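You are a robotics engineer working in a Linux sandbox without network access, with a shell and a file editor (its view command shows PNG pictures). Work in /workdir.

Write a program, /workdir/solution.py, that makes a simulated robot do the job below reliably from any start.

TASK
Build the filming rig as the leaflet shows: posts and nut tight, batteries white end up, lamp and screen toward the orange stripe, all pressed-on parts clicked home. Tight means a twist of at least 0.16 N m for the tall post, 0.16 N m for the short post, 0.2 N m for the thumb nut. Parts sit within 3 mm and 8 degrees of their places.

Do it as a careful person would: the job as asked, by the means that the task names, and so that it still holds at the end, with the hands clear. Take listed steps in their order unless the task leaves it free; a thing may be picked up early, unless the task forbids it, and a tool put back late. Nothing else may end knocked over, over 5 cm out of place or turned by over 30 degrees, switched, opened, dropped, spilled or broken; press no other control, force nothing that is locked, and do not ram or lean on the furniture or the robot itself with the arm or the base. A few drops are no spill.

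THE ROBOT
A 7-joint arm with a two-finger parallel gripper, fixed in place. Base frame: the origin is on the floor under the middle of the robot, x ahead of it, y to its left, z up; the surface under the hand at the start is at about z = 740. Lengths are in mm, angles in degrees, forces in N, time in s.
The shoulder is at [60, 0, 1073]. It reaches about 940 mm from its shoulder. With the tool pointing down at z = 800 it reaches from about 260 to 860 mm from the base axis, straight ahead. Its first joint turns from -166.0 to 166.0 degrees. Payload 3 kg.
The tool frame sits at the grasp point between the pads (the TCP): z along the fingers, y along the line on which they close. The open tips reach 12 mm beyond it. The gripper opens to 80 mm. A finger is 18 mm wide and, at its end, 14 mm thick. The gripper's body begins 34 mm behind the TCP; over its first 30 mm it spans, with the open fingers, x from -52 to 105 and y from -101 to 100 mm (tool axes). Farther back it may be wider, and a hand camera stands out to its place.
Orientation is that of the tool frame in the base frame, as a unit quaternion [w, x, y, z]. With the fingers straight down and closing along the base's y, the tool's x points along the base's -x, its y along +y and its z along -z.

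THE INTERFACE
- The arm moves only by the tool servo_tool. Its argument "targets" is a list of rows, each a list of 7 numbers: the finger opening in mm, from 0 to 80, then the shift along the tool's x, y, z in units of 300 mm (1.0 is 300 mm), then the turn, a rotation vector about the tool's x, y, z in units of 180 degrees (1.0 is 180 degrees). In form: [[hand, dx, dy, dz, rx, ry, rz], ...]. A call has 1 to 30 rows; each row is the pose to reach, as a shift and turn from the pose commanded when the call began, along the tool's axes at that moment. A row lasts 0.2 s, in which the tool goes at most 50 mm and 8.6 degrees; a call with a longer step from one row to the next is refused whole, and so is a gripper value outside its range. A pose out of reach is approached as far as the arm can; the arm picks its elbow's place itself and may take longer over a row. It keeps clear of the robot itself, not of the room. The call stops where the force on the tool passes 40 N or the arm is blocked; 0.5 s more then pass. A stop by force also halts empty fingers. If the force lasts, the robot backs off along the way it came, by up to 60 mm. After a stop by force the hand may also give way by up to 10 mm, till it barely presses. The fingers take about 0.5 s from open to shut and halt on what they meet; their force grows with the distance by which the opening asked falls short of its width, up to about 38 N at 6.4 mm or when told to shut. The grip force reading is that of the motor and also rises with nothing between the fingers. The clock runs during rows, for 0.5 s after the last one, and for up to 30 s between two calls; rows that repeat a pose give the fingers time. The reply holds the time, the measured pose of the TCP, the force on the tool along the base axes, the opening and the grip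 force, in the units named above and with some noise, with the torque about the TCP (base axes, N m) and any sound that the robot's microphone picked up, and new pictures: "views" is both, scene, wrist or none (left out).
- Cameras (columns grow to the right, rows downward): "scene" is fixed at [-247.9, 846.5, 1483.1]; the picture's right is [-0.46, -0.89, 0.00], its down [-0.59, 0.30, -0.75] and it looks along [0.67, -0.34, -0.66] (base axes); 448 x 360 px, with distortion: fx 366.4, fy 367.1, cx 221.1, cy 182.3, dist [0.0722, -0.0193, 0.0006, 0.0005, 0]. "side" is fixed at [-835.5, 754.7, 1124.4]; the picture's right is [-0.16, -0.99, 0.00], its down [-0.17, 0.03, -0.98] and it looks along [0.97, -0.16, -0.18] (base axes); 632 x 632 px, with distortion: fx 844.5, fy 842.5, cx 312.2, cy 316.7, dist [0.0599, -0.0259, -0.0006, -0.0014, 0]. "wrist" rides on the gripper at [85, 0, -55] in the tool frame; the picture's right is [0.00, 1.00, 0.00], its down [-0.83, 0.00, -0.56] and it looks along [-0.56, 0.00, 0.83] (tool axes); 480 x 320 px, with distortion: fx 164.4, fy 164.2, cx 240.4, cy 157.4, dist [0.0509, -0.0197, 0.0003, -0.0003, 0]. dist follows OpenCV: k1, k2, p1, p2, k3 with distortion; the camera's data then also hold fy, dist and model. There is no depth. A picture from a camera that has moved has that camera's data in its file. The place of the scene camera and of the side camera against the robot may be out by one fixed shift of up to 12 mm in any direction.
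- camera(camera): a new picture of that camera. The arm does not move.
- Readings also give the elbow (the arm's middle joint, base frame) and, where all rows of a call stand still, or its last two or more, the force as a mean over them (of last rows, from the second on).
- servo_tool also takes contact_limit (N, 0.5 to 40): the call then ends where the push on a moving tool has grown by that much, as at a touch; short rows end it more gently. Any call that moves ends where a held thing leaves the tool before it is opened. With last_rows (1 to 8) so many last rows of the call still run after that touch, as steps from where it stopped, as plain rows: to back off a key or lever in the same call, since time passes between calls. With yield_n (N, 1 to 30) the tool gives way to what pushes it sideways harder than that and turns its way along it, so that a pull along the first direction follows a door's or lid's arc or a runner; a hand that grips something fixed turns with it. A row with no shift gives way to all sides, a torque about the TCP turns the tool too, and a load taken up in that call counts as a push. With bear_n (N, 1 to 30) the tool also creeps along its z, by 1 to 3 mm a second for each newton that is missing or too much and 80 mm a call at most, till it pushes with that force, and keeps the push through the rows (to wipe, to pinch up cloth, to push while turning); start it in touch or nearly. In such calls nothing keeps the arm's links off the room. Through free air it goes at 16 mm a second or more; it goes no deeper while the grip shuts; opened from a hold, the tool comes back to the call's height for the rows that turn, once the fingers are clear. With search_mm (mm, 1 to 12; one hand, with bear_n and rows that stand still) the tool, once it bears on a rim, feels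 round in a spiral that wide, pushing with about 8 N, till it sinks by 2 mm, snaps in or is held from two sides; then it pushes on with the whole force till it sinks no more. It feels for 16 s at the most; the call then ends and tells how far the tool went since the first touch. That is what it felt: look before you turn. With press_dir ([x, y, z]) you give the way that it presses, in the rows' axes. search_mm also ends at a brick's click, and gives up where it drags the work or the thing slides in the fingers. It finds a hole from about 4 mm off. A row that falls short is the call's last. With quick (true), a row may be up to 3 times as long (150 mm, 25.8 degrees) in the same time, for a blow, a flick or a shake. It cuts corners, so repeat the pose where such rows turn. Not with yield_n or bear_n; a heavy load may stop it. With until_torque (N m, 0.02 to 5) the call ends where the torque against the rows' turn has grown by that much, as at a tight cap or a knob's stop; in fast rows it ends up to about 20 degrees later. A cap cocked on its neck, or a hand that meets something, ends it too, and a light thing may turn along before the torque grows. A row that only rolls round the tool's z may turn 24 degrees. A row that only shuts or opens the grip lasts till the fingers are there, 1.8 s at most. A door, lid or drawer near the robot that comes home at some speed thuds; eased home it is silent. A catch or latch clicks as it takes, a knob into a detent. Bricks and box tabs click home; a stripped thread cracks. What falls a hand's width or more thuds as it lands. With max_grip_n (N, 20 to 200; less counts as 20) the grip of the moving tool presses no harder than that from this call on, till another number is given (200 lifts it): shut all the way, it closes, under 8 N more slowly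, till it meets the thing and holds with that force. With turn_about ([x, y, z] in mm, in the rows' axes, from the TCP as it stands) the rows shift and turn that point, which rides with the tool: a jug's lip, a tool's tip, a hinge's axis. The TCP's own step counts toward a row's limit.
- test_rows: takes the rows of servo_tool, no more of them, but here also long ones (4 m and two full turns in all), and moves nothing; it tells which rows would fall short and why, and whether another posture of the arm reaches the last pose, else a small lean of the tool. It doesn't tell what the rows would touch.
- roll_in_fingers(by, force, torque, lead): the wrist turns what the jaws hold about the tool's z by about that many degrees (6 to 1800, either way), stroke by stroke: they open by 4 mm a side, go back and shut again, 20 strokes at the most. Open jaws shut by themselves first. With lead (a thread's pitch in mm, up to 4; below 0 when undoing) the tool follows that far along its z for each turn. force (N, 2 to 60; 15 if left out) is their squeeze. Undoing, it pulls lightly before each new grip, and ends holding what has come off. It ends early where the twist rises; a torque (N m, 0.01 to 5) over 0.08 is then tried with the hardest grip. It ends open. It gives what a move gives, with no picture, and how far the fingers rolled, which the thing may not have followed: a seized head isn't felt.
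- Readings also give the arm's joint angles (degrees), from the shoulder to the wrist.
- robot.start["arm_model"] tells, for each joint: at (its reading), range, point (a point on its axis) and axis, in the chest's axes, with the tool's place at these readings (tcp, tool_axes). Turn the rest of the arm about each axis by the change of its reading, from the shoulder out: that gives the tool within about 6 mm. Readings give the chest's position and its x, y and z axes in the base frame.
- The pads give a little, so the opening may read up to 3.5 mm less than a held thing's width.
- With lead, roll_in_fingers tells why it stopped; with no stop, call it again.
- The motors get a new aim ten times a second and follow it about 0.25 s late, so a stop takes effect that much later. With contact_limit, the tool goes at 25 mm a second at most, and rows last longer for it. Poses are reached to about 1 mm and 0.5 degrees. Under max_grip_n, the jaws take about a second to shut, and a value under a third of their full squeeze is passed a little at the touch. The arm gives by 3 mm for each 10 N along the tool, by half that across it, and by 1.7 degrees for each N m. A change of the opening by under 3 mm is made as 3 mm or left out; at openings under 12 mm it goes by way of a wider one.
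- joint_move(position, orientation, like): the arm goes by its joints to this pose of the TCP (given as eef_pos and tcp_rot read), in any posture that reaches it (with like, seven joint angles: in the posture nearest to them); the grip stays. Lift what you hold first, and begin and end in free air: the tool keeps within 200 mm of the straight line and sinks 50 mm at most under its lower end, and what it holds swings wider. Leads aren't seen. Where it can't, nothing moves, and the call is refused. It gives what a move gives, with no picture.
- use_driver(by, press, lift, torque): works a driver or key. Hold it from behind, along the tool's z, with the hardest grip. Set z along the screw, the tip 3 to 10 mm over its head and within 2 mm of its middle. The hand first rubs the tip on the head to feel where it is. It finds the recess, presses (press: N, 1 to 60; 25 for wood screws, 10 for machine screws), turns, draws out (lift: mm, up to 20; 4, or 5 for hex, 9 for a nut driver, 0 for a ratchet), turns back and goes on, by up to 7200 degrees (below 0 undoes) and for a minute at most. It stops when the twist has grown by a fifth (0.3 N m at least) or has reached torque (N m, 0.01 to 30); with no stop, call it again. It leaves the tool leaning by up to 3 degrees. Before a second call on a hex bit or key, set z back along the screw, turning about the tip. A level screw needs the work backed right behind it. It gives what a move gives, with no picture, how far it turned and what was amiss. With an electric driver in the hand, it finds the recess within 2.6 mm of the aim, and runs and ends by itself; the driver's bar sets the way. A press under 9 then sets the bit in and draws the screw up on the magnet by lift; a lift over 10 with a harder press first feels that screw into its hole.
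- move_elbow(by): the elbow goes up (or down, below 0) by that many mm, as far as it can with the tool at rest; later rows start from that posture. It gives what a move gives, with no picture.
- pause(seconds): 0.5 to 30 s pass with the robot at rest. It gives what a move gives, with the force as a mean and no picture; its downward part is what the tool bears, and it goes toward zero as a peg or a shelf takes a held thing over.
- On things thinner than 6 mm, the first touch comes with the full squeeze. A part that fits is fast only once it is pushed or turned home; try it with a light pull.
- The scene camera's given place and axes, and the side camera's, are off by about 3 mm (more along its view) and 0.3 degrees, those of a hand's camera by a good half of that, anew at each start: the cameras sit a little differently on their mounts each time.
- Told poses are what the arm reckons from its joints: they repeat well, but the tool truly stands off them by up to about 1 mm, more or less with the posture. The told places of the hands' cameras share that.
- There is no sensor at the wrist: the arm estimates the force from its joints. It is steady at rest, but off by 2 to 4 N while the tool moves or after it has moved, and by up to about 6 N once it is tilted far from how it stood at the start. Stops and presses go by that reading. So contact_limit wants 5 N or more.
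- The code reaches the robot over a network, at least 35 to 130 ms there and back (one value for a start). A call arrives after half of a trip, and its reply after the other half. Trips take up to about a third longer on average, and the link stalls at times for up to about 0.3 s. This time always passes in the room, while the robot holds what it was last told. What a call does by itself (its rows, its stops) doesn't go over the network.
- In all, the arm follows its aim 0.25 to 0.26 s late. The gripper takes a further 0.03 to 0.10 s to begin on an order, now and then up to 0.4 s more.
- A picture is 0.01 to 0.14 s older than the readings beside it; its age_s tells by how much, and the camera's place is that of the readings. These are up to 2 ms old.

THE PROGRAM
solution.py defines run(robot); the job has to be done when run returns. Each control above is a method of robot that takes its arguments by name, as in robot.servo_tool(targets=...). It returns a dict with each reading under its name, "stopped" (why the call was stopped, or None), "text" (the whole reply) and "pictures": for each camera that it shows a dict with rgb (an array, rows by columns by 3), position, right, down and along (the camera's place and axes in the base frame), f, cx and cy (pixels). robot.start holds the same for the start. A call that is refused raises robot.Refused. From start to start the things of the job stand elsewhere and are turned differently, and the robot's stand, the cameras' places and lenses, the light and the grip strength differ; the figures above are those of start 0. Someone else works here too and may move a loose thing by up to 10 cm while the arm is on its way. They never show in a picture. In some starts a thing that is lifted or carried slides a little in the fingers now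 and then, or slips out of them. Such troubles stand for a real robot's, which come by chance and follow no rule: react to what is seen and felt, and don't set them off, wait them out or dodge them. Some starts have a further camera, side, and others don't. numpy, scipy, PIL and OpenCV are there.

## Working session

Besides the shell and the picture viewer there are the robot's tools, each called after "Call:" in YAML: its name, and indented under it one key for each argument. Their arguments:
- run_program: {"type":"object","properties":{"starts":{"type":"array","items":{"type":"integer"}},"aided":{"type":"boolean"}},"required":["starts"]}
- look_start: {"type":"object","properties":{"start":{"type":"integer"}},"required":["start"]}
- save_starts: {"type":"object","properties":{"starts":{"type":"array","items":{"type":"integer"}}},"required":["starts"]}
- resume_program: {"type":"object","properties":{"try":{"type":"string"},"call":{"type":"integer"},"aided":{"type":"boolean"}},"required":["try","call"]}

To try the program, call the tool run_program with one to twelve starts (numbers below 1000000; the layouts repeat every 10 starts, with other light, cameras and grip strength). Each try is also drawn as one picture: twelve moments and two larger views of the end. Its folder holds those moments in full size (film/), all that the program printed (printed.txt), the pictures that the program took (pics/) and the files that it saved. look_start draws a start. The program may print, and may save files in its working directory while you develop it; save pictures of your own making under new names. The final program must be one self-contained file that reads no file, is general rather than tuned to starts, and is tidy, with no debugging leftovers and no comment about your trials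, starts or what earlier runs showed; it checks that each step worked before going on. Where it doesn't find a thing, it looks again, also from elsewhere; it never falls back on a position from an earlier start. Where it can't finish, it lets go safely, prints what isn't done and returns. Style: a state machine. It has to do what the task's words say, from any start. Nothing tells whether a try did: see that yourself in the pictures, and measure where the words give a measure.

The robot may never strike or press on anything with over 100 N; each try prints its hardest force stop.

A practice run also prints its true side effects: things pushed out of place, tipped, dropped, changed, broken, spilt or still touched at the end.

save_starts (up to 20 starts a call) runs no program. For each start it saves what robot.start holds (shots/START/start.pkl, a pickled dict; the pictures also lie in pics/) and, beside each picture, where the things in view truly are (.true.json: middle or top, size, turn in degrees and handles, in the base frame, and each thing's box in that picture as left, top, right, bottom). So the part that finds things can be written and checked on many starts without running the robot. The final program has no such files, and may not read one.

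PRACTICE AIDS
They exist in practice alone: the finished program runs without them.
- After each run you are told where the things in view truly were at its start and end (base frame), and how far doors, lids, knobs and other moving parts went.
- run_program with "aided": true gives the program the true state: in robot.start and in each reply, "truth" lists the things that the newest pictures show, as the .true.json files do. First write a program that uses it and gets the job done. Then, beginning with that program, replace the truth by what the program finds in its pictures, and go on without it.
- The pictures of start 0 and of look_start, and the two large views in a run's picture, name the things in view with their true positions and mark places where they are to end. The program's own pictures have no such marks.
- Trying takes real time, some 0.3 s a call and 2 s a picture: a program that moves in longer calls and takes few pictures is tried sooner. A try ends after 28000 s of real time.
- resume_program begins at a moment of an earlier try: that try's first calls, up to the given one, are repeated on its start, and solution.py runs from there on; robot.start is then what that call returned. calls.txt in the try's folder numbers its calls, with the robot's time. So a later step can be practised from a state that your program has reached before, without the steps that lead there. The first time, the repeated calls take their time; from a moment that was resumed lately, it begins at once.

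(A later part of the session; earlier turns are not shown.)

```bash
cd /workdir && cat src/c_vision.py src/d_search.py src/e_arm.py
```

```text
# ---------------------------------------------------------------- fitting shapes to pictures

ON_TABLE = (15, 15, 0, 0, 0, 15)
TABLE_HEIGHT = 740.0

# For each colour: its hue, its saturation, its brightness against the table's, and how far any grey passes for it.
COLOURS = {"dark": (None, None, (-1, 0.62), 0.45), "grey": (None, (0.03, 1), (0.62, 1.55), 0.3),
           "white": (None, (-1, 0.08), (0.7, 9), 0.3), "steel": (None, None, (0.6, 9), 0.3),
           "paper": (None, (-1, 0.1), (0.55, 9), 0.6), "red": ((-30, 9), (0.42, 2), None, 0),
           "orange": ((12, 30), (0.45, 2), (0.55, 9), 0), "wood": ((5, 31), (0.22, 0.64), (-1, 1.25), 0),
           "amber": ((27, 38), (0.5, 2), None, 0), "gold": ((37, 68), (0.28, 2), None, 0),
           "green": ((100, 148), (0.3, 2), None, 0), "teal": ((150, 198), (0.3, 2), None, 0)}


def within(values, span, softness):
    """How far each value lies in the span, from 0 to 1."""
    if span is None:
        return 1.0
    return np.clip(np.minimum(values - span[0], span[1] - values) / softness + 0.5, 0, 1)


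def gripper_shape(opening):
    half = opening / 2
    fingers = [box(width, sorted((side * (half + inner), side * (half + outer))), height)
               for side in (1, -1) for width, inner, outer, height in ((22, -2, 16, (-10, 14)), (24, 3, 26, (-36, -10)))]
    return Shape(*fingers, box(42, 206, (-110, -33)), spacing=200)


def quaternion_matrix(wxyz):
    return Rotation.from_quat(np.roll(wxyz, -1)).as_matrix()


def tool_pose(reading):
    return pose(reading["eef_pos"], quaternion_matrix(reading["tcp_rot"]))


class View:
    """A picture with its camera. mount corrects the camera's told place; tint is the table's hue and saturation."""

    def __init__(self, reading, mount, tint=None, camera="wrist"):
        picture = reading["pictures"][camera]
        axes = np.array([picture["right"], picture["down"], picture["along"]], float).T
        self.told = pose(picture["position"], Rotation.from_matrix(axes).as_matrix())
        self.mount = mount
        self.tool = tool_pose(reading)
        self.lens = np.array([[picture["f"], 0, picture["cx"]], [0, picture.get("fy", picture["f"]), picture["cy"]],
                              [0, 0, 1]])
        self.distortion = np.array(picture.get("dist", np.zeros(5)), float)
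        self.light = cv2.GaussianBlur((np.asarray(picture["rgb"], np.float32) / 255) ** 2, (0, 0), 0.7)
        self.height, self.width = self.light.shape[:2]
        self.blockers = [(gripper_shape(reading["width"]), self.tool)]
        self.tint = tint or self._main_tint()

    def _main_tint(self):
        hue, saturation, _ = cv2.split(cv2.cvtColor(np.sqrt(self.light), cv2.COLOR_RGB2HSV))
        counts, steps = np.histogram(hue, 36, (0, 360), weights=saturation * (saturation > 0.25))
        chosen = (np.abs(wrap(hue - steps[counts.argmax()] - 5)) < 15) & (saturation > 0.25)
        return float(np.median(hue[chosen])), float(np.median(saturation[chosen]))

    @cached_property
    def colours(self):
        """For the table and for each colour, how well each pixel fits it."""
        hue, saturation, value = cv2.split(cv2.cvtColor(np.sqrt(self.light), cv2.COLOR_RGB2HSV))
        tinted = within(wrap(hue - self.tint[0]), (-20, 20), 10)
        table = tinted * within(saturation / self.tint[1], (0.7, 9), 0.25)
        value /= np.median(value[table > 0.5]) if (table > 0.5).sum() > 500 else 0.6
        table *= within(value, (0.45, 9), 0.15)
        grey = np.maximum(within(saturation, (-1, 0.24), 0.1), tinted) * (1 - table)
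        fits = {"table": table}
        for name, (hues, saturations, values, leniency) in COLOURS.items():
            fit = within(saturation, saturations, 0.06) * within(value, values, 0.2)
            fits[name] = fit * within(wrap(hue - 120) + 120, hues, 6) if hues else grey * np.maximum(fit, leniency)
        return fits

    @cached_property
    def open_pixels(self):
        """1 where the gripper does not hide the room."""
        columns, rows = np.meshgrid(np.arange(1.5, self.width, 4), np.arange(1.5, self.height, 4))
        (shape, place), = self.blockers
        rays = self.rays(np.c_[columns.ravel(), rows.ravel()]) @ place[:3, :3]
        free = np.isinf(shape.hits(apply(inverse(place), self.camera[:3, 3]), rays).min(1))
        return cv2.resize(free.reshape(rows.shape).astype(np.float32), (self.width, self.height))

    @property
    def camera(self):
        return self.told @ self.mount

    def pixels(self, seen):
        """The pixels of points given in the camera's frame."""
        x, y = np.clip(seen[:, :2] / np.maximum(seen[:, 2:], 1), -2, 2).T
        k1, k2, p1, p2, k3 = self.distortion
        r = x * x + y * y
        scale = 1 + r * (k1 + r * (k2 + r * k3))
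        bent = np.c_[x * scale + 2 * p1 * x * y + p2 * (r + 2 * x * x), y * scale + p1 * (r + 2 * y * y) + 2 * p2 * x * y]
        return bent * np.diag(self.lens)[:2] + self.lens[:2, 2]

    def project(self, points, blockers=(), border=5):
        """The pixels of points in the base frame, and which of them are in sight."""
        camera = self.camera
        seen = apply(inverse(camera), points)
        pixels = self.pixels(seen)
        visible = (seen[:, 2] > 20) & (np.hypot(seen[:, 0], seen[:, 1]) < 1.7 * seen[:, 2])
        visible &= np.all((pixels > border) & (pixels < (self.width - 1 - border, self.height - 1 - border)), axis=1)
        visible[visible] = self.at(self.open_pixels, pixels[visible]) > 0.8
        for shape, place in blockers:
            toward = apply(place, shape.middle) - camera[:3, 3]
            aside = np.linalg.norm(np.cross(unit(points - camera[:3, 3]), toward), axis=1)
            doubtful = visible & (aside < shape.radius)
            if doubtful.any():
                back = inverse(place)
                visible[doubtful] = ~shape.hides(apply(back, camera[:3, 3]), apply(back, points[doubtful]))
        return pixels, visible

    def cover(self, things):
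        """1 at the pixels that these things take up."""
        mask = np.zeros((self.height, self.width), np.uint8)
        for shape, place in things:
            seen = apply(inverse(self.camera) @ place, shape.cloud)
            if (seen[:, 2] > 20).sum() > 2:
                cv2.fillConvexPoly(mask, cv2.convexHull(self.pixels(seen[seen[:, 2] > 20]).astype(np.int32)), 1)
        return mask

    def rays(self, pixels):
        flat = cv2.undistortPoints(np.asarray(pixels, float).reshape(-1, 1, 2), self.lens, self.distortion)
        return unit(np.c_[flat.reshape(-1, 2), np.ones(len(flat))] @ self.camera[:3, :3].T)

    @staticmethod
    def at(image, pixels):
        return image[(pixels[:, 1] + 0.5).astype(int), (pixels[:, 0] + 0.5).astype(int)]

    def sample(self, image, pixels, method=cv2.INTER_LINEAR):
        """The image's values at a two-dimensional array of pixels."""
        pixels = pixels.astype(np.float32)
        return cv2.remap(image, pixels[..., 0], pixels[..., 1], method, borderMode=cv2.BORDER_REPLICATE)

    def match_edges(self, shape, place, reach, blockers=()):
        """Looks, up to reach pixels to each side, for the picture's edge at each visible edge point.

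        Gives the points, how the edge moves with each (pixels per mm), the offsets found and their weights.
        """
        camera = self.camera
        points, tangents, clear = shape.outline(apply(inverse(place), camera[:3, 3]))
        points, tangents = apply(place, points[clear]), tangents[clear] @ place[:3, :3].T
        pixels, visible = self.project(points, blockers)
        if visible.sum() < 3:
            return np.zeros((0, 3)), np.zeros((0, 3)), np.zeros(0), np.zeros((0, 2))
        points, tangents, pixels = points[visible], tangents[visible], pixels[visible]
        back = inverse(camera)
        slopes = np.stack([self.pixels(apply(back, points + 0.1 * axis)) - pixels for axis in (X, Y, Z)], 2) * 10
        along = np.einsum("nij,nj->ni", slopes, tangents)
        density = np.clip(np.linalg.norm(along, axis=1) * shape.spacing / 2, 0, 1)
        along = unit(along)
        across = along[:, ::-1] * (-1, 1)
        steps = np.arange(-reach - 1, reach + 1.01, 0.5)
        line = pixels[:, None] + across[:, None] * steps[:, None]
        profile = np.mean([self.sample(self.light, line + along[:, None] * k, cv2.INTER_CUBIC) for k in (-1, 0, 1)], 0)
        slope = np.linalg.norm(profile[:, 2:] - profile[:, :-2], axis=2)
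        contrast = np.linalg.norm(np.sqrt(np.abs(profile[:, 2:])) - np.sqrt(np.abs(profile[:, :-2])), axis=2) * 255
        peaks = (slope[:, 1:-1] >= slope[:, :-2]) & (slope[:, 1:-1] > slope[:, 2:])
        merit = peaks * np.sqrt(contrast[:, 1:-1]) * np.exp(-(steps[2:-2] / reach) ** 2)
        rows, best = np.arange(len(points)), merit.argmax(1) + 1
        before, top, after = (slope[rows, best + k] for k in (-1, 0, 1))
        offsets = steps[best + 1] + 0.25 * np.clip((before - after) / np.minimum(before - 2 * top + after, -1e-9), -1, 1)
        strength = (merit.max(1) > 0) * np.clip((contrast[rows, best] - 4) / 10, 0, 1)
        return points, np.einsum("ni,nij->nj", across, slopes), offsets, np.c_[strength * density, density]


def twist_slopes(points, slopes, frame):
    """How far the edges move for a small shift and turn of their points in frame."""
    slopes, points = slopes @ frame[:3, :3], apply(inverse(frame), points)
    return np.c_[slopes, np.radians(np.cross(points, slopes))]


def robust_solve(slopes, offsets, weights, freedom, start, scale):
    """Least squares that ignores outliers, with a prior of width freedom about -start."""
    prior = np.diag(1 / np.maximum(freedom, 1e-5) ** 2)
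    step = np.zeros(len(freedom))
    for round_ in range(6):
        trusted = weights / (1 + ((offsets - slopes @ step) / (scale * (3 if round_ == 0 else 1))) ** 2)
        normal = slopes.T @ (slopes * trusted[:, None]) + prior
        step = np.linalg.solve(normal, slopes.T @ (trusted * offsets) - prior @ start)
    return step


@dataclass
class Fit:
    motion: np.ndarray  # takes the assumed places to the fitted ones
    support: float  # the share of the visible edges that the pictures confirm
    seen: float  # how many edge points were in sight
    colour: float  # how well the faces show their colours

    @property
    def evidence(self):
        return self.support * self.colour * min(self.seen / 15, 1)


def each_with_others(things, blockers):
    return [(shape, place, [*blockers, *things[:k], *things[k + 1:]]) for k, (shape, place) in enumerate(things)]


def fit_things(things, views, frame, freedom, blockers=(), reaches=(5, 3, 2, 1.5)):
    """Moves things, a list of (shape, place), as one body until their edges lie on those of the pictures.

    freedom is how far they may be off in the shifts and turns of frame.
    """
    total, freedom = np.zeros(6), np.array(freedom, float)
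    for reach in reaches:
        moved = frame @ twist(total)
        standing = [(shape, moved @ inverse(frame) @ place) for shape, place in things]
        matches = [view.match_edges(shape, place, reach, others)
                   for view in views for shape, place, others in each_with_others(standing, blockers)]
        points, slopes, offsets, weights = (np.concatenate(column) for column in zip(*matches))
        if not weights[:, 1].any():
            return Fit(np.eye(4), 0, 0, 0)
        slopes = twist_slopes(points, slopes, pose(moved[:3, 3], frame[:3, :3]))
        step = robust_solve(slopes, offsets, weights[:, 0], freedom, total, 0.3 * reach)
        total += step
    confirmed, seen = weights[np.abs(offsets - slopes @ step) < 0.8, 0].sum(), weights[:, 1].sum()
    return Fit(frame @ twist(total) @ inverse(frame), confirmed / seen, seen, colour_match(standing, views, blockers))


def colour_match(things, views, blockers=(), colour=None):
    """How well the pictures show the things' own colours, or the given one, on their faces; from 0 to 1."""
    found = {}
    for view, (shape, place, others) in itertools.product(views, each_with_others(things, blockers)):
        points, colours = shape.faces
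        pixels, visible = view.project(apply(place, points), others)
        visible[visible] = ~shape.hides(apply(inverse(place), view.camera[:3, 3]), points[visible], 0.05)
        for own in set(colours[visible]) - {"any"}:
            found.setdefault(own, []).extend(view.at(view.colours[colour or own], pixels[visible & (colours == own)]))
    weights = np.sqrt([len(fits) for fits in found.values()])
    return float(np.average([np.mean(fits) for fits in found.values()], weights=weights)) if found else 0.0


def calibrate(views, things, blockers=()):
    """Finds the camera's true mount and the table's height along with the places of things that stand on it.

    things is a list of (shape, place). The views get the mount; it is returned with the new places.
    """
    freedom = np.r_[3, 3, 3, 0.25, 0.25, 0.25, 10, np.tile((10, 10, 10), len(things))]
    total, told = np.zeros(len(freedom)), views[0].mount
    for reach in (5, 4, 3, 2, 1.5, 1.5, None):
        mount = told @ twist(total[:6])
        places = [shifted(upright(*place[:3, 3], yaw) @ pose(rotation=place[:3, :3]), (x, y, total[6]))
                  for (_, place), (x, y, yaw) in zip(things, total[7:].reshape(-1, 3))]
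        for view in views:
            view.mount = mount
        if reach is None:
            return mount, places
        rows, standing = [], [(shape, place) for (shape, _), place in zip(things, places)]
        for view, (k, (shape, place, others)) in itertools.product(views, enumerate(each_with_others(standing, blockers))):
            points, slopes, offsets, weights = view.match_edges(shape, place, reach, others)
            own, row = twist_slopes(points, slopes, pose(place[:3, 3])), np.zeros((len(points), len(freedom)))
            row[:, :6], row[:, 6] = -twist_slopes(points, slopes, view.camera), own[:, 2]
            row[:, 7 + 3 * k:10 + 3 * k] = own[:, (0, 1, 5)]
            rows.append((row, offsets, weights[:, 0]))
        total += robust_solve(*(np.concatenate(column) for column in zip(*rows)), freedom, total, 0.3 * reach)


# ---------------------------------------------------------------- searching the table


class Volume:
    """The colours that several pictures show, on average, at the cells of a grid above a part of the table.

    The pixels of known things count as showing no colour.
    """
    STEPS, LAYERS = np.array([4.0, 4.0, 6.0]), 18

    def __init__(self, views, known, low, high, table, wanted):
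        self.origin = np.array([low[0], low[1], table])
        self.size = tuple((np.subtract(high, low)[:2] // self.STEPS[:2] + 1).astype(int))
        self.floor = self.origin + np.indices((*self.size, 1)).reshape(3, -1).T * self.STEPS
        self.wanted = wanted(self.floor)
        columns = np.flatnonzero(self.wanted)
        names = list(views[0].colours)
        means = np.zeros((len(names), self.LAYERS, len(self.floor)), np.float32)
        covers = [view.cover(known) for view in views]
        for layer in range(self.LAYERS):
            cells = self.floor[columns] + Z * (2 + layer * self.STEPS[2])
            sums, weights = np.zeros((len(names), len(cells))), np.full(len(cells), 0.1)
            for view, cover in zip(views, covers):
                pixels, visible = view.project(cells, border=1)
                pixels = pixels[visible]
                weight = np.minimum(250 / np.linalg.norm(cells[visible] - view.camera[:3, 3], axis=1), 1) ** 2
                new = 1 - view.at(cover, pixels)
                sums[:, visible] += np.array([view.at(view.colours[name], pixels) for name in names]) * weight * new
                weights[visible] += weight * (0.3 + 0.7 * new)
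            means[:, layer, columns] = sums / weights
        self.colours = dict(zip(names, means.reshape(len(names), self.LAYERS, *self.size)))

    def _means(self, colour, patterns):
        """For each pattern of offsets and each cell of the floor, the mean of a colour at those offsets."""
        cells = np.rint((patterns - 2 * Z) / self.STEPS).astype(int)
        margin = np.abs(cells[..., :2]).max()
        padded = np.pad(self.colours[colour], ((0, 0), (margin, margin), (margin, margin)))
        totals = np.zeros((len(patterns), *self.size), np.float32)
        for total, offsets in zip(totals, cells + (margin, margin, 0)):
            for x, y, layer in offsets:
                total += padded[np.clip(layer, 0, self.LAYERS - 1), x:x + self.size[0], y:y + self.size[1]]
        return totals / patterns.shape[1]

    def likely_places(self, shape, rest, yaws):
        """The places on the table where the shape's colours best fill its edges and end at them, best first."""
        rows, colours = shape.edges
        point, outward = rows[:, 0], rows[:, 2] + rows[:, 3]
        inner = apply(rest, point - np.minimum(2.5, shape.halves.min(0)) * outward)
        outer = apply(rest, point + 6 * outward)
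        usable = (outer[:, 2] < self.STEPS[2] * (self.LAYERS - 1)) & np.any(rows[:, 2] != rows[:, 3], axis=1)
        scores, shares = 0, 0
        for colour in sorted(set(colours[usable]) - {"any"}):
            chosen = np.flatnonzero(usable & (colours == colour))
            share = np.sqrt(len(chosen))
            chosen = np.random.default_rng(0).permutation(chosen)[:70]
            filled, beyond = (self._means(colour, np.array([side[chosen] @ turn(Z, yaw).T for yaw in yaws]))
                              for side in (inner, outer))
            scores, shares = scores + share * (filled - 0.8 * beyond), shares + share
        scores = np.where(self.wanted.reshape(self.size), scores / shares, -1)
        while scores.max() > 0.03:
            k, x, y = np.unravel_index(scores.argmax(), scores.shape)
            yield upright(*(self.origin + (x, y, 0) * self.STEPS), yaws[k]) @ rest
            alike = np.abs(wrap(np.array(yaws) - yaws[k])) < 50
            scores[alike, max(x - 6, 0):x + 7, max(y - 6, 0):y + 7] = -1


# ---------------------------------------------------------------- the arm

UPPER_ARM, FOREARM, WRIST_OFFSET, WRIST_TO_TCP = 326.6, 392.8, 88.0, 207.0
LEAD = 1.15  # how far the threads advance in a turn
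ROLL_RANGE = (-106, 196)  # the heading, counted from the way out from the shoulder, that the last joint allows


class Trouble(Exception):
    """A step did not work."""


def attitude(tool):
    """Splits the tool's orientation into a heading and a swing (a level rotation vector) away from straight down."""
    axis = np.cross(-Z, tool[:3, 2])
    swing = unit(axis) * np.degrees(np.arctan2(np.linalg.norm(axis), -tool[2, 2]))
    return yaw_of(turn(swing, -1) @ tool[:3, :3] @ DOWN), swing


def line(start, goal, step=40.0, turn_step=8.0, count=None):
    """Poses on the straight way from start to goal."""
    spin = Rotation.from_matrix(goal[:3, :3] @ start[:3, :3].T).as_rotvec(degrees=True)
    count = count or max(1, int(np.ceil(max(distance(start, goal) / step, np.linalg.norm(spin) / turn_step))))
    return [pose(start[:3, 3] + (goal[:3, 3] - start[:3, 3]) * k / count, turn(spin, k / count) @ start[:3, :3])
            for k in range(1, count + 1)]


def backed(tool, length):
    """The pose drawn back along the fingers."""
    return tool @ pose((0, 0, -length))


def raised(matrix, height):
    return shifted(matrix, Z * height)


class Arm:
    """Moves the robot by poses in the base frame and keeps its newest reading."""

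    def __init__(self, robot):
        self.robot = robot
        self.reading = robot.start
        self.aim = self.tool
        self.opening = min(80.0, robot.start["width"])
        self.shoulder = np.array(robot.start["chest position"]) + np.array(robot.start["chest axes"])[0] * 60
        self.snaps = 0

    @property
    def tool(self):
        return tool_pose(self.reading)

    @property
    def width(self):
        return self.reading["width"]

    @property
    def force(self):
        return np.array(self.reading.get("mean force", self.reading["contact_force"]), float)

    def bearing(self, point):
        return angle_of(np.asarray(point)[:2] - self.shoulder[:2])

    def radius(self, point):
        return float(np.hypot(*(np.asarray(point)[:2] - self.shoulder[:2])))

    def roll(self, tool):
        return wrap(attitude(tool)[0] - self.bearing(tool[:3, 3]) - 45) + 45

    def wrist(self, tool):
        flange = tool[:3, 3] - WRIST_TO_TCP * tool[:3, 2]
        home = self.shoulder - flange
        return flange + WRIST_OFFSET * unit(home - (home @ tool[:3, 2]) * tool[:3, 2])

    def spare_reach(self, tool):
        """How much farther the arm could stretch at this pose; below zero if it cannot take it."""
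        stretch = np.linalg.norm(self.wrist(tool) - self.shoulder)
        roll = self.roll(tool)
        return min(UPPER_ARM + FOREARM - stretch, stretch - 270, 3 * (roll - ROLL_RANGE[0]), 3 * (ROLL_RANGE[1] - roll))

    def spare_upright(self, point):
        """How much farther the arm could stretch with the hand pointing down at this point."""
        rise = point[2] + WRIST_TO_TCP - self.shoulder[2]
        return UPPER_ARM + FOREARM - np.hypot(self.radius(point) - WRIST_OFFSET, rise)

    def sweep(self, start, goal):
        """Poses from start to goal, round the shoulder, that roll the way the last joint allows."""
        first, last = (np.r_[self.radius(t[:3, 3]), self.bearing(t[:3, 3]), t[2, 3], self.roll(t),
                             turn(Z, -self.bearing(t[:3, 3])) @ attitude(t)[1]] for t in (start, goal))
        change = last - first
        turning = abs(change[1] + change[3]) + np.linalg.norm(change[4:]) + abs(change[1]) * np.linalg.norm(last[4:]) / 57
        count = max(1, int(np.ceil(max(distance(start, goal) / 35, turning / 7.5))))
        poses = []
        for k in range(1, count + 1):
            radius, bearing, height, roll, *swing = first + change * k / count
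            position = np.r_[(self.shoulder + direction(bearing) * radius)[:2], height]
            poses.append(pose(position, turn(Z, bearing) @ turn(swing, 1) @ turn(Z, roll) @ DOWN))
        return poses

    def within_reach(self, tool):
        """The pose, drawn in toward the shoulder if the arm is too short for it."""
        excess = np.linalg.norm(self.wrist(tool) - self.shoulder) - (UPPER_ARM + FOREARM - 3)
        return shifted(tool, -direction(self.bearing(tool[:3, 3])) * max(1.1 * excess, 0))

    def call(self, name, **arguments):
        self.reading = getattr(self.robot, name)(**arguments)
        self.reading.get("heard") and log("HEARD", self.reading["heard"])  #dev
        self.snaps += any(sound in str(self.reading.get("heard")) for sound in ("snap", "click"))
        return self.reading["stopped"]

    def follow(self, poses, opening=None, **options):
        """Goes through the poses; gives the reason if it was stopped."""
        if opening is not None:
            self.opening = float(np.clip(opening, 0, 80))
        steps = [step for start, goal in zip([self.aim, *poses], poses) for step in line(start, goal, 45, 8.3)]
        while steps:
            relative = [inverse(self.aim) @ step for step in steps[:30]]
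            spins = Rotation.from_matrix([r[:3, :3] for r in relative]).as_rotvec() / np.pi
            count = next((k for k, spin in enumerate(spins) if np.linalg.norm(spin) > 0.9), len(spins))
            rows = [[self.opening, *(r[:3, 3] / 300).tolist(), *s.tolist()] for r, s in zip(relative[:count], spins)]
            stopped = self.call("servo_tool", targets=rows, **options)
            if not stopped and "out of reach" in self.reading["text"]:
                stopped = "out of reach"
            if stopped or "bear_n" in options:
                self.aim = self.tool
                return stopped
            self.aim, steps = steps[count - 1], steps[count:]
        return None

    def fly(self, poses, opening=None):
        """Goes through free air, where the measured pose also corrects the reckoned aim."""
        stopped = self.follow([*poses, poses[-1]], opening)
        if stopped:
            raise Trouble("the arm was stopped on its way: " + stopped)
        self.aim = line(self.aim, self.tool, count=2)[0]

    def settle(self, goal):
        """Comes to a pose in free air as closely as the readings tell."""
        for _ in range(4):
            self.fly(line(self.aim, goal, 8))
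            if distance(self.tool, goal) < 0.3:
                break

    def creep(self, goal, step=3.0):
        """Goes slowly to goal or until it meets something; gives the distance that is left."""
        for _ in range(4):
            before = self.tool
            stopped = self.follow(line(self.aim, goal, step), contact_limit=7)
            if not stopped or distance(before, self.tool) < 2:
                break
        return distance(self.tool, goal)

    def hold(self, rows=1, opening=None, **options):
        return self.follow([self.aim] * rows, opening, **options)

    def shut(self, force):
        self.hold(1, 0, max_grip_n=force)

    def search(self, width):
        """Bears down lightly and feels round for the way in."""
        self.hold(5, bear_n=8, search_mm=width, press_dir=(self.aim[:3, :3].T @ -Z).tolist())

    def wind(self, degrees, force, torque):
        """One stroke of screwing down, which leaves the fingers open; tells whether the twist rose to torque."""
        stopped = self.call("roll_in_fingers", by=float(degrees), force=force, torque=torque, lead=LEAD)
        self.aim, self.opening = self.tool, min(self.width, 80)
        if "hold nothing" in str(stopped):
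            raise Trouble("there was nothing to screw down")
        return "twist" in str(stopped)
```

```bash
cd /workdir && cat src/f_bench.py src/g_finder.py
```

```text
# ---------------------------------------------------------------- what is known of the bench

NEAR = 25.0  # gaps wider than this do not matter


@lru_cache(None)
def hand_shape(opening):
    """The fingers, the gripper's body, the camera and the wrist, in the tool's frame."""
    half = opening / 2
    fingers = [box(width, sorted((side * half, side * (half + thickness))), height) for side in (1, -1)
               for width, thickness, height in ((18, 14, (-8, 12)), (20, 19, (-22, -8)), (21, 25, (-34, -22)))]
    body = box(42, 204, (-70, -34)), box(64, 204, (-110, -70)), box((-53, -20), 34, (-84, -44))
    camera = box((77, 109), 28, (-86, -48)), box((20, 56), 12, (-106, -79)), box((56, 78), 12, (-94, -70))
    wrist = rod(90, (-265, -108)), box((0, 72), (-72, 0), (-148, -108))
    return Shape(*fingers, *body, *camera, *wrist, spacing=200)


def gap_between(shape, places, other, other_place):
    """The narrowest gap between a shape at these places and another one, as far as it is under NEAR."""
    between = np.linalg.inv(places) @ other_place
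    middles = between[:, :3, :3] @ other.middle + between[:, :3, 3]
    between = between[shape.gap(middles) < other.radius + NEAR]
    gap = NEAR
    for solid, points, poses in ((other, shape.tips, np.linalg.inv(between)), (shape, other.cloud, between)):
        x, y, z = inside = np.hstack(poses[:, :3, :3] @ points.T + poses[:, :3, 3:]) if len(poses) else np.zeros((3, 0))
        low, high = solid.low - gap, solid.high + gap
        near = (x > low[0]) & (x < high[0]) & (y > low[1]) & (y < high[1]) & (z > low[2]) & (z < high[2])
        gap = solid.gap(inside.T[near]).min(initial=gap)
    return gap


class Bench:
    """The table, the room round it, and the places of the things."""
    CELL, SPAN = 6, 200

    def __init__(self, shoulder):
        self.shoulder = shoulder
        self.table = TABLE_HEIGHT
        self.places = {}
        self.bases = dict.fromkeys(IN_BLOCK, "block")  # what each thing sits in or on, if not the table
        self.missing = {name: {name: np.eye(4)} for name in LOOSE}  # each with the poses of all that it carries
        self.missing["block"].update(IN_BLOCK)
        self.cells = (np.indices((2 * self.SPAN, 2 * self.SPAN, 1)).reshape(3, -1).T - (self.SPAN, self.SPAN, 0)) * self.CELL
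        self.bare = np.zeros((2 * self.SPAN, 2 * self.SPAN), np.uint8)
        self.walls = None

    def note(self, view):
        """Marks where the picture shows bare table. The room is taken to hold that and the way to the shoulder."""
        pixels, visible = view.project(self.cells + Z * self.table)
        visible[visible] = view.at(view.colours["table"], pixels[visible]) > 0.7
        self.bare |= cv2.morphologyEx(visible.reshape(self.bare.shape).astype(np.uint8), cv2.MORPH_OPEN, np.ones((3, 3)))
        count, labels, sizes, _ = cv2.connectedComponentsWithStats(self.bare)
        if count > 1:
            table = self.cells[labels.ravel() == 1 + sizes[1:, cv2.CC_STAT_AREA].argmax(), :2]
            corners = cv2.convexHull(np.float32([*table, self.shoulder[:2]]))
            self.walls = ConvexHull(corners[:, 0]).equations

    def room_gap(self, points):
        """How far each point lies inside the room."""
        return -(points[:, :2] @ self.walls[:, :2].T + self.walls[:, 2]).max(1)

    def is_bare(self, points):
        x, y = np.clip(np.rint(points[:, :2] / self.CELL).astype(int) + self.SPAN, 0, 2 * self.SPAN - 1).T
        return self.bare[x, y] > 0

    def group(self, name):
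        """The thing and all that it carries."""
        return [name, *(member for rider, base in self.bases.items() if base == name for member in self.group(rider))]

    def root(self, name):
        return self.root(self.bases[name]) if name in self.bases else name

    def things(self, names):
        return [(SHAPES[name], self.places[name]) for name in names]

    def others(self, names):
        return self.things(name for name in self.places if name not in names)

    def put(self, name, place, base=None):
        self.forget(name)
        self.places[name] = place
        if base:
            self.bases[name] = base

    def forget(self, name):
        self.places.pop(name, None)
        self.bases.pop(name, None)

    def lose(self, name):
        back = inverse(self.places[name])
        self.missing[name] = {member: back @ self.places.pop(member) for member in self.group(name)}

    def mislay(self, name):
        self.forget(name)
        self.missing[name] = {name: np.eye(4)}

    def regain(self, name, place):
        self.places.update({member: place @ inside for member, inside in self.missing.pop(name).items()})

    def move(self, name, motion):
        for member in self.group(name):
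            self.places[member] = motion @ self.places[member]

    def seat(self, name):
        return self.places[STEPS[name].base] @ pose(STEPS[name].seat)

    def gaps(self, shape, places, ignore=()):
        """The narrowest gap that a shape at these places leaves to each thing near it, and to the walls."""
        gaps = {"wall": min(self.room_gap(apply(place, shape.corners)).min() for place in places)}
        middles = np.array([apply(place, shape.middle) for place in places])
        for name, own_place in self.places.items():
            apart = np.linalg.norm(middles - apply(own_place, SHAPES[name].middle), axis=1).min()
            if name not in ignore and apart < shape.radius + SHAPES[name].radius + NEAR:
                gaps[name] = gap_between(shape, places, SHAPES[name], own_place)
        return gaps

    def hand_gaps(self, tools, opening, ignore=()):
        hand = hand_shape(round(opening))
        lowest = min(apply(tool, hand.corners)[:, 2].min() for tool in tools)
        return {**self.gaps(hand, tools, ignore), "table": lowest - self.table}


# ---------------------------------------------------------------- moving about

CAMERA = np.array([85.0, 0, -55])  # the hand camera's place in the tool's frame
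SIGHT = np.array([-0.5, 0, 0.866])  # a line of sight from it that passes clear of the fingers


class Pilot:
    """Takes the hand, and what it holds, from place to place over the things on the bench."""
    MARGIN = 16

    def __init__(self, arm, bench):
        self.arm, self.bench = arm, bench
        self.load = None  # the name of the held part and its pose in the tool's frame

    def clearance(self, tools, opening):
        gaps = self.bench.hand_gaps(tools, opening)
        gaps["wall"] += self.MARGIN
        if self.load:
            name, held = self.load
            places = [tool @ held for tool in tools]
            gaps["load"] = min(self.bench.gaps(SHAPES[name], places).values())
            gaps["table"] = min(gaps["table"], *(apply(place, SHAPES[name].corners)[:, 2].min() - self.bench.table
                                                 for place in places))
        return min(gaps.values())

    def route(self, goal, opening):
        """Straight up, across at the lowest clear height, and straight down."""
        arm, start = self.arm, self.arm.aim
        for height in np.arange(min(start[2, 3], goal[2, 3]), self.bench.table + 420, 15):
            first, last = (arm.within_reach(raised(tool, max(height - tool[2, 3], 0))) for tool in (start, goal))
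            across = [arm.within_reach(tool) for tool in arm.sweep(first, last)]
            if all(self.clearance([tool], opening) >= self.MARGIN for tool in (first, *across)):
                return [*line(start, first, 30), first, *across, last, *line(last, goal, 20)]
        raise Trouble("no clear way was found")

    def travel(self, goal, opening=None):
        width = self.arm.width if opening is None else max(opening, self.arm.width)
        self.arm.fly(self.route(goal, width), opening)

    def viewpoints(self, target, size, count, ignore=()):
        """Poses that show a thing of this size from different sides."""
        bearing, blockers = self.arm.bearing(target), self.bench.others(ignore)
        options = itertools.product((0, 45, -45, 85, -85, 135, 180), (0, 18, 35), (1, 1.3, 1.7, 2.3))
        chosen = {}
        for roll, lean, scale in sorted(options, key=lambda o: abs(o[0]) / 150 + o[1] / 40 + o[2]):
            tool = tool_at(target, bearing + roll, lean) @ pose(-CAMERA - SIGHT * scale * max(125, 1.2 * size))
            eye = apply(tool, CAMERA)
            if (all(abs(roll - taken) > 40 for taken in chosen) and self.arm.spare_reach(tool) > 8
                    and not any(shape.hides(*np.split(apply(inverse(place), [eye, target]), 2))[0] for shape, place in blockers)
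                    and self.clearance([tool], 80) >= self.MARGIN):
                chosen[roll] = tool
                if len(chosen) == count:
                    break
        return sorted(chosen.values(), key=lambda tool: abs(self.arm.roll(tool) - self.arm.roll(self.arm.aim)))


# ---------------------------------------------------------------- finding things

CONVINCING, FAINT = 0.22, 0.13  # the evidence needed for a thing at a new place, and at its known place
YAW_STEPS = {"plate": 4, "leaflet": 6, "block": 10, "lamp": 10, "cradle": 10}


class Finder:
    """Keeps the bench's places true with the cameras."""

    def __init__(self, arm, bench, pilot):
        self.arm, self.bench, self.pilot = arm, bench, pilot
        self.mount = np.eye(4)
        scene = View(arm.reading, self.mount, camera="scene")
        self.tint = scene.tint
        bench.note(scene)
        self.bearing = self._bearing_of_job(scene)

    def _bearing_of_job(self, scene):
        """The way from the shoulder to the orange and wooden things that the fixed camera sees."""
        cells = self.bench.cells + Z * (self.bench.table + 10)
        pixels, visible = scene.project(cells)
        visible &= (self.bench.room_gap(cells) > 0) & (np.linalg.norm(cells - self.arm.shoulder, axis=1) < 1050)
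        weights = scene.at(scene.colours["orange"], pixels[visible]) + 1e-4
        return self.arm.bearing(np.average(cells[visible], axis=0, weights=weights))

    def look(self):
        reading = {**self.arm.reading, **self.arm.robot.camera(camera="wrist")}
        view = View(reading, self.mount, self.tint)
        saw(reading, view)  #dev
        if not self.pilot.load:
            self.bench.note(view)
        return view

    def look_from(self, tools):
        views = []
        for tool in tools:
            self.pilot.travel(tool, 80)
            views.append(self.look())
        return views

    def stations(self, radius, height, sides, roll=0):
        """Poses on an arc round the shoulder, as far as they are free."""
        tools = [tool_at((*(self.arm.shoulder + direction(self.bearing + side) * radius)[:2], self.bench.table + height),
                         self.bearing + side + roll) for side in sides]
        return [tool for tool in tools if self.pilot.clearance([tool], 80) > 20]

    def overview(self, turned=0):
        return (self.look_from(self.stations(400, 340, (turned - 20, turned, turned + 20)))
                + self.look_from(self.stations(520, 340, (turned - 12, turned + 12)))
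                + self.look_from(self.stations(560, 250, np.arange(30, -31, -15) + turned)))

    def far_views(self, turned=0):
        return (self.look_from(self.stations(750, 250, np.array((-30, -15, 0, 15)) + turned, 80))
                + self.look_from(self.stations(750, 250, np.array((15, 30)) + turned, -80)))

    def survey(self):
        """Finds all things, and the camera's true mount from how the pictures agree on them."""
        self.arm.fly(self.arm.sweep(self.arm.aim, self.stations(520, 340, (0, -10, 10, -20, 20))[0]))
        views = []
        for turned in (0, 40, -40):
            views = views[-10:] + self.overview(turned)
            self.search(("plate", "leaflet"), views)
            if "plate" in self.bench.places and "leaflet" in self.bench.places:
                break
        else:
            raise Trouble("the plate and the leaflet were not found")
        plate = self.bench.places["plate"]
        self.bearing = self.arm.bearing(plate[:3, 3])
        views += self.far_views()
        round_plate = [tool_at(apply(plate, spot), self.bearing + roll, lean) for spot, roll, lean in (
            ((70, -40, 190), -70, 10), ((60, -60, 165), 0, 15), ((-60, -70, 165), -20, 25), ((-80, -40, 190), 40, 0),
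            ((0, -50, 180), 95, 10), ((0, -20, 210), 165, 0))]
        close = self.look_from([self.arm.within_reach(tool) for tool in round_plate if self.pilot.clearance([tool], 80) > 20])
        self.calibrate(["plate"], close, views)
        self.search(LOOSE, views + close)
        self.calibrate([name for name in LOOSE if name in self.bench.places and name != "leaflet"], views + close)

    def calibrate(self, names, views, others=()):
        before = self.bench.places[names[0]][2, 3]
        self.mount, places = calibrate(views, self.bench.things(names), self.bench.others(names))
        rise = places[0][2, 3] - before
        self.bench.table += rise
        for name in [name for name in self.bench.places if name not in self.bench.bases]:
            motion = places[names.index(name)] @ inverse(self.bench.places[name]) if name in names else pose(Z * rise)
            self.bench.move(name, motion)
        for view in others:
            view.mount = self.mount
        log("mount", self.mount[:3, 3].round(2), "table %.2f" % self.bench.table)  #dev

    def search(self, names, views, middle=None, radius=620):
        """Searches the pictures for those of the things that are missing, within radius of middle."""
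        bench = self.bench
        if middle is None:
            middle = self.arm.shoulder + direction(self.bearing) * 680

        def wanted(cells):
            return ((np.hypot(*(cells - middle)[:, :2].T) < radius) & (bench.room_gap(cells) > -10)
                    & (np.abs(np.hypot(*(cells - self.arm.shoulder)[:, :2].T) - 680) < 440))

        volume = Volume(views, bench.others(["leaflet"]), middle - radius, middle + radius, bench.table, wanted)
        for name in [name for name in names if name in bench.missing]:
            yaws = [0] if name in ROUND else range(0, 360, YAW_STEPS.get(name, 15))
            places = volume.likely_places(SHAPES[name], LEANING if name == "leaflet" else np.eye(4), yaws)
            places = (place for place in itertools.islice(places, 60) if self.has_room(name, place, 12))
            judged = [self.judge(name, place, views) for place in itertools.islice(places, 6)]
            evidence, place = max(judged, key=lambda pair: pair[0], default=(0, np.eye(4)))
            if 0 < evidence < 2 * CONVINCING:
                nudged = [self.judge(name, shifted(place, 5 * direction(side)), views) for side in range(0, 360, 90)]
                evidence, place = max([(evidence, place), *nudged], key=lambda pair: pair[0])
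            log("search", name, "%.2f:" % evidence + " ".join("%.2f" % e for e, _ in judged), off(name, place))  #dev
            if evidence > CONVINCING:
                bench.regain(name, place)

    def judge(self, name, place, views):
        """Fits a missing thing near place; gives the evidence for it and the fitted place."""
        things = [(SHAPES[member], place @ inside) for member, inside in self.bench.missing[name].items()]
        views = sorted(views, key=lambda view: distance(view.camera, place))[:6]
        freedom = (15, 15, 0, 0, 0, 0 if name in ROUND else 15)
        fit = fit_things(things, views, pose(place[:3, 3]), freedom, self.bench.others([]), (7, 5, 3, 2, 1.5))
        return fit.evidence * self.has_room(name, fit.motion @ place, 4), fit.motion @ place

    def has_room(self, name, place, overlap):
        """Whether the thing could stand there, given how far it may seem to overlap with others."""
        points = apply(place, SHAPES[name].cloud[::3])
        return all(shape.gap(apply(inverse(other), points)).min() > -min(overlap, 0.7 * shape.halves.min(1).max())
                   for shape, other in self.bench.others(["leaflet"]) if shape.radius > 0.55 * SHAPES[name].radius)

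    def refit(self, name, views, slack=5.0):
        """Corrects the place of a thing and of all that it carries; tells whether the pictures show it there."""
        bench, group = self.bench, self.bench.group(name)
        blockers = bench.others(group)
        if self.pilot.load:
            blockers.append((SHAPES[self.pilot.load[0]], views[-1].tool @ self.pilot.load[1]))
        freedom = (slack, 0, 0, 0, 0, 0) if name in IN_SLOTS else (slack, slack, 0, 0, 0, 0 if name in ROUND else slack)
        reaches = (8, 5, 3, 2, 1.5) if slack > 4 else (4, 3, 2, 1.5)
        fit = fit_things(bench.things(group), views, bench.places[name], freedom, blockers, reaches)
        log("refit", name, told(fit, bench.places[name]), off(name, fit.motion @ bench.places[name]))  #dev
        if fit.evidence > FAINT:
            bench.move(name, fit.motion)
        return fit.evidence > FAINT

    def views_of(self, name, count=2):
        shape, place = SHAPES[name], self.bench.places[name]
        target = apply(place, (*shape.middle[:2], 0.8 * shape.high[2]))
        return self.look_from(self.pilot.viewpoints(target, shape.radius, count, self.bench.group(name)))

    def locate(self, name):
        """Looks at a thing on the table from two sides, and farther round if it is not where it was."""
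        views, last = self.views_of(name), self.bench.places[name][:3, 3]
        if not self.refit(name, views):
            self.bench.lose(name)
            views += self.look_from(self.pilot.viewpoints(last + 30 * Z, 200, 3))
            self.search([name], views, last, 170 + SHAPES[name].radius)

    def hunt(self):
        """Looks over the whole table for what is missing."""
        turned = np.random.default_rng().uniform(-8, 8)
        self.search(LOOSE, self.overview(turned) + self.far_views(turned))

    def vanished(self, view):
        """The things on the table at whose places the picture shows bare table."""
        bench, gone = self.bench, []
        for name in [name for name in bench.places if name not in bench.bases and name != "leaflet"]:
            group = bench.group(name)
            if distance(bench.places[name], view.camera) < 400:
                bare = colour_match(bench.things(group), [view], bench.others(group), "table")
                bare > 0.3 and log("bare", name, "%.2f" % bare, off(name, bench.places[name]))  #dev
                gone += [name] if bare > 0.6 else []
        return gone

    def follow_slide(self, view):
        """Corrects the held part's pose if the picture shows that it has slid in the fingers."""
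        name, held = self.pilot.load
        shape, place = SHAPES[name], view.tool @ held
        fit = fit_things([(shape, place)], [view], view.tool, (2, 0.3, 4, 0.3, 3, 0.3), reaches=(8, 5, 3, 2, 1.5))
        unmoved = fit_things([(shape, place)], [view], view.tool, (0.5, 0.3, 0.5, 0.3, 0.5, 0.3), reaches=(2, 1.5))
        log("held", name, told(fit, place, view.tool), "s0 %.2f" % unmoved.support, "w%.1f" % self.arm.width, off(name, place))  #dev
        corners = apply(place, shape.corners)
        if fit.support > max(0.4, unmoved.support + 0.15) and np.linalg.norm(apply(fit.motion, corners) - corners, axis=1).max() > 2:
            log("SLID", name, off(name, fit.motion @ place))  #dev
            self.pilot.load = name, inverse(view.tool) @ fit.motion @ place
```

```bash
cd /workdir && cat src/h_planner.py
```

```text
# ---------------------------------------------------------------- planning

HOVER = 34  # how far back from a grasp the hand takes its last look
BLOCKED = 25  # the cost of having to move a loose part out of the way first
LEANS = (0, 8, -8, 15, -15, 22, -22, 30, -30)
FAR_LEANS = (*LEANS, 38, -38, 46, -46, 54, -54)
WORK_SPOTS = [(*LAMP_STUD, 60), (*MIC_STUD, 40), (0, 30, 85)]  # where the hand must stand upright over the plate


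class Kind(Enum):
    MOUNT = "mount"
    PARK = "set aside"
    DRAG = "draw nearer"
    PUSH = "push back"


@dataclass
class Move:
    kind: Kind
    name: str
    grip: Grip
    grasp: np.ndarray  # the tool in the thing's frame
    goal: np.ndarray
    costs: Counter  # by cause; a thing in the way is named

    @property
    def cost(self):
        return sum(self.costs.values())


def dragged(place, handle, shift, radius):
    """The places of a thing that swings freely behind the handle it is drawn by; radius is that of its footing."""
    places, count = [], int(np.linalg.norm(shift) / 15) + 2
    for _ in range(count):
        arm, step = (apply(place, handle) - place[:3, 3]) * (1, 1, 0), shift / count
        spin = np.degrees(np.cross(arm, step)[2] / (radius ** 2 + arm @ arm))
        place = upright(*(place[:3, 3] + step + arm - turn(Z, spin) @ arm), yaw_of(place) + spin)
        places.append(place)
    return places


class Planner:
    """Chooses how to take each thing and where to put it, within reach and clear of all else."""

    def __init__(self, arm, bench):
        self.arm, self.bench = arm, bench
        self.drawn = {name: np.eye(4) for name in LOOSE}  # how far each thing has been slid, in its own frame

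    def home(self, name):
        """Where a thing would stand if the robot had not slid it."""
        return self.bench.places[name] @ inverse(self.drawn[name])

    def is_loose(self, name):
        return name in STEPS and name not in self.bench.bases

    def crowding(self, gaps, margin):
        return Counter({name: max(margin + 5 - gap, 0) if gap >= margin else BLOCKED if self.is_loose(name) else np.inf
                        for name, gap in gaps.items()})

    def handling(self, name, place, grip, grasp, ignore=()):
        """The costs of having the hand at a thing: of coming to it, gripping it and rising."""
        tool = place @ grasp
        spare = self.arm.spare_reach(tool)
        if spare < 6:
            return Counter(reach=np.inf)
        approach = [backed(tool, length) for length in (0, HOVER / 2, HOVER)]
        gaps = self.bench.hand_gaps(approach + [raised(tool, 20), raised(tool, 45)], grip.opening, [name, *ignore])
        gaps["itself"] = gap_between(hand_shape(round(grip.opening)), approach, SHAPES[name], place)
        costs = self.crowding(gaps, 1.2)
        if np.inf not in costs.values():
            costs |= self.crowding(self.bench.hand_gaps([tool], grip.width, [name, *ignore]), 1.2)
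        return costs + Counter(reach=(30 - spare) / 5, lean=np.linalg.norm(attitude(tool)[1]) / 6,
                               roll=abs(self.arm.roll(tool)) / 120)

    def transfers(self, kind, name, goals, leans):
        """The ways to pick up a part and bring it to one of the goals."""
        place, step = self.bench.places[name], STEPS[name]
        above = step.rest if kind is Kind.MOUNT and step.joint != "snap" else 0
        for (rank, grip), lean in itertools.product(enumerate(step.grips), leans):
            grasps = grip.grasps([lean])
            picks = [(self.handling(name, place, grip, grasp), grasp) for grasp in grasps]
            picks = sorted((pick for pick in picks if sum(pick[0].values()) < np.inf), key=lambda p: sum(p[0].values()))
            for (costs, grasp), goal in itertools.product(picks[:1] if name in ROUND else picks, goals):
                for spun in [goal @ other @ inverse(grasp) for other in grasps] if name in ROUND else [goal]:
                    yield Move(kind, name, grip, grasp, spun,
                               costs + self.handling(name, raised(spun, above), grip, grasp) + Counter(grip=2 * rank))

    def mounts(self, name):
        seat = self.bench.seat(name)
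        return self.transfers(Kind.MOUNT, name, [seat, seat @ upright(yaw=180)] if name == "cover" else [seat], LEANS)

    def parkings(self, name, avoid=(), margin=0):
        """The ways to set a part down on bare table near at hand, at least margin from the points to avoid."""
        bench, place, shape = self.bench, self.bench.places[name], SHAPES[name]
        size, start = np.hypot(*np.maximum(-shape.low, shape.high)[:2]), self.arm.bearing(place[:3, 3])
        spots = [(*(self.arm.shoulder + direction(start + side) * radius)[:2], bench.table)
                 for radius in range(480, 750, 20) for side in np.arange(-50, 50, 2.5)]
        ring = np.array([direction(angle) * (size + 12) * share for angle in range(0, 360, 30) for share in (0, 0.5, 1)])
        goals = []
        for spot in sorted(spots, key=lambda spot: np.linalg.norm(spot - place[:3, 3])):
            goal = upright(*spot, yaw_of(place) + self.arm.bearing(spot) - start)
            if (all(np.hypot(*np.subtract(spot, point)[:2]) > margin + size for point in avoid)
                    and all(distance(goal, other) > 50 for other in (place, *goals)) and bench.is_bare(spot + ring).all()
                    and min(bench.gaps(shape, [goal], [name]).values()) >= NEAR):
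                goals.append(goal)
                if len(goals) == 2:
                    break
        return self.transfers(Kind.PARK, name, goals, FAR_LEANS)

    def spare_reach(self, name, place):
        """How well the work on a thing, or on what it carries, would lie within reach if it stood at place."""
        if name == "plate":
            return min(map(self.arm.spare_upright, apply(place, WORK_SPOTS)))
        if name == "block":
            return min(self.spare_reach(item, place @ IN_BLOCK[item]) for item in self.bench.group(name)[1:])
        return self.arm.spare_upright(apply(place, STEPS[name].grips[0].point))

    def handles(self, name):
        """The grips to draw a thing by, each with the part that it takes; and the radius of the thing's footing."""
        if name == "plate":
            return [(post, STEPS[post].grips[0]) if self.bench.bases.get(post) == name else (name, grip)
                    for post, grip in STUD_GRIPS.items()], 130
        if name == "block":
            return [(item, STEPS[item].grips[0]) for item in self.bench.group(name)[1:] if item not in IN_SLOTS], 75
        return [(name, grip) for grip in NEAR_GRIPS.get(name, ())], 1e3

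    def drags(self, name):
        """The ways to draw a thing over the table till it lies within reach."""
        bench, place, group = self.bench, self.bench.places[name], self.bench.group(name)
        handles, footing = self.handles(name)
        lack = 26 - self.spare_reach(name, place)
        for part, grip in handles:
            holds = [(self.handling(part, bench.places[part], grip, grasp), bench.places[part] @ grasp)
                     for grasp in grip.grasps(FAR_LEANS if part == name else LEANS)]
            holds = sorted((hold for hold in holds if sum(hold[0].values()) < np.inf), key=lambda h: sum(h[0].values()))
            for (costs, tool), side in itertools.product(holds[:3], range(-60, 61, 10)):
                handle, heading = apply(inverse(place), tool[:3, 3]), direction(self.arm.bearing(tool[:3, 3]) + 180 + side)
                ways = [(dragged(place, handle, heading * length, footing), length) for length in range(15, 230, 10)]
                way, length = min(ways, key=lambda pair: self.shortfall(name, pair[0][-1]) + pair[1] / 30)
                if self.shortfall(name, way[-1]) < 0.7 * lack:
                    tools = line(tool, shifted(tool, heading * length), 20)
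                    yield Move(Kind.DRAG, name, grip, inverse(place) @ tool, shifted(place, heading * length),
                               costs + self.crowding(bench.hand_gaps(tools, grip.opening, group), 2.5)
                               + self.crowding(bench.gaps(SHAPES[name], way[1:], group), 5)
                               + Counter(way=(length / 30) ** 2, lack=self.shortfall(name, way[-1]),
                                         spin=abs(wrap(yaw_of(way[-1]) - yaw_of(place))) / 1.5))

    def shortfall(self, name, place):
        astray = distance(place, self.home(name)) - 44 if name == "plate" else 0
        return max(26 - self.spare_reach(name, place), 0) + max(astray, 0) / 2

    def pushes(self):
        place, home = self.bench.places["block"], self.home("block")
        way = line(place, home, 20)
        for grip in PUSH_GRIPS:
            for grasp in (tool_at(grip.point, heading, lean) for heading, lean in ((90, 0), (90, 15), (90, 30), (270, 0), (270, -20))):
                yield Move(Kind.PUSH, "block", grip, grasp, home,
                           self.handling("block", place, grip, grasp) + self.handling("block", home, grip, grasp)
                           + self.crowding(self.bench.hand_gaps([at @ grasp for at in way], grip.opening, ["block"]), 2.5))

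    def best(self, moves, depth=2):
        """The cheapest of the moves, or the move that clears its way; None if there is none."""
        moves = sorted((move for move in moves if move.cost < np.inf), key=lambda move: move.cost)
        for move in moves[:4]:
            blockers = [name for name, cost in move.costs.items() if cost >= BLOCKED and name in self.bench.places]
            if not blockers:
                return move
            place = self.bench.places[move.name]
            way = [place] if move.kind in (Kind.MOUNT, Kind.PARK) else line(place, move.goal, 20)
            avoid = [at[:3, 3] for at in (place, move.goal, *way)]
            clearing = depth and self.best(self.parkings(blockers[0], avoid, SHAPES[move.name].radius + 50), depth - 1)
            if clearing:
                return clearing
        return None

    def toward_mounting(self, name):
        """The next move that brings the part nearer to its place on the rig."""
        for carrier in {"plate", self.bench.root(name)} - {name}:
            if self.spare_reach(carrier, self.bench.places[carrier]) < 13:
                move = self.best(self.drags(carrier))
                if move:
                    return move
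        move = self.best(self.mounts(name))
        if move and move.kind is Kind.MOUNT:
            for other in self.hemmed_in(move):
                return self.best(self.parkings(other, [move.goal[:3, 3]], 150)) or move
        if not move and self.is_loose(name):
            move = self.best(self.parkings(name)) or self.best(self.drags(name))
        return move

    def can_take(self, name):
        return any(sum(self.handling(name, self.bench.places[name], grip, grasp).values()) < np.inf
                   for grip in STEPS[name].grips for grasp in grip.grasps(LEANS))

    def hemmed_in(self, move):
        """The loose parts that can be taken now, but no longer once the move is made."""
        future = Planner(self.arm, copy.copy(self.bench))
        future.bench.places = {**self.bench.places, move.name: move.goal}
        future.bench.bases = {**self.bench.bases, move.name: STEPS[move.name].base}
        return [name for name, place in future.bench.places.items() if future.is_loose(name)
                and distance(place, move.goal) < 220 and not future.can_take(name) and self.can_take(name)]

    def screwing_arc(self, name):
        """The heading at which to begin a stroke, and how far the hand can turn from there."""
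        grip = STEPS[name].grips[0]
        point, rolls = apply(self.bench.seat(name), grip.point), np.arange(ROLL_RANGE[1], ROLL_RANGE[0], -3)
        headings = self.arm.bearing(point) + rolls
        free = [min(self.bench.hand_gaps([tool_at(point, heading)], grip.opening, [name]).values()) > 2.5
                for heading in headings]
        runs = [[heading for heading, _ in run] for clear, run in itertools.groupby(zip(headings, free), lambda p: p[1]) if clear]
        run = max(runs, key=len, default=[0])
        if run[0] - run[-1] < 18:
            raise Trouble(f"there is no room to turn the {name}")
        spare = max(run[0] - run[-1] - 150, 0) / 2
        return run[0] - spare, run[0] - run[-1] - 2 * spare
```

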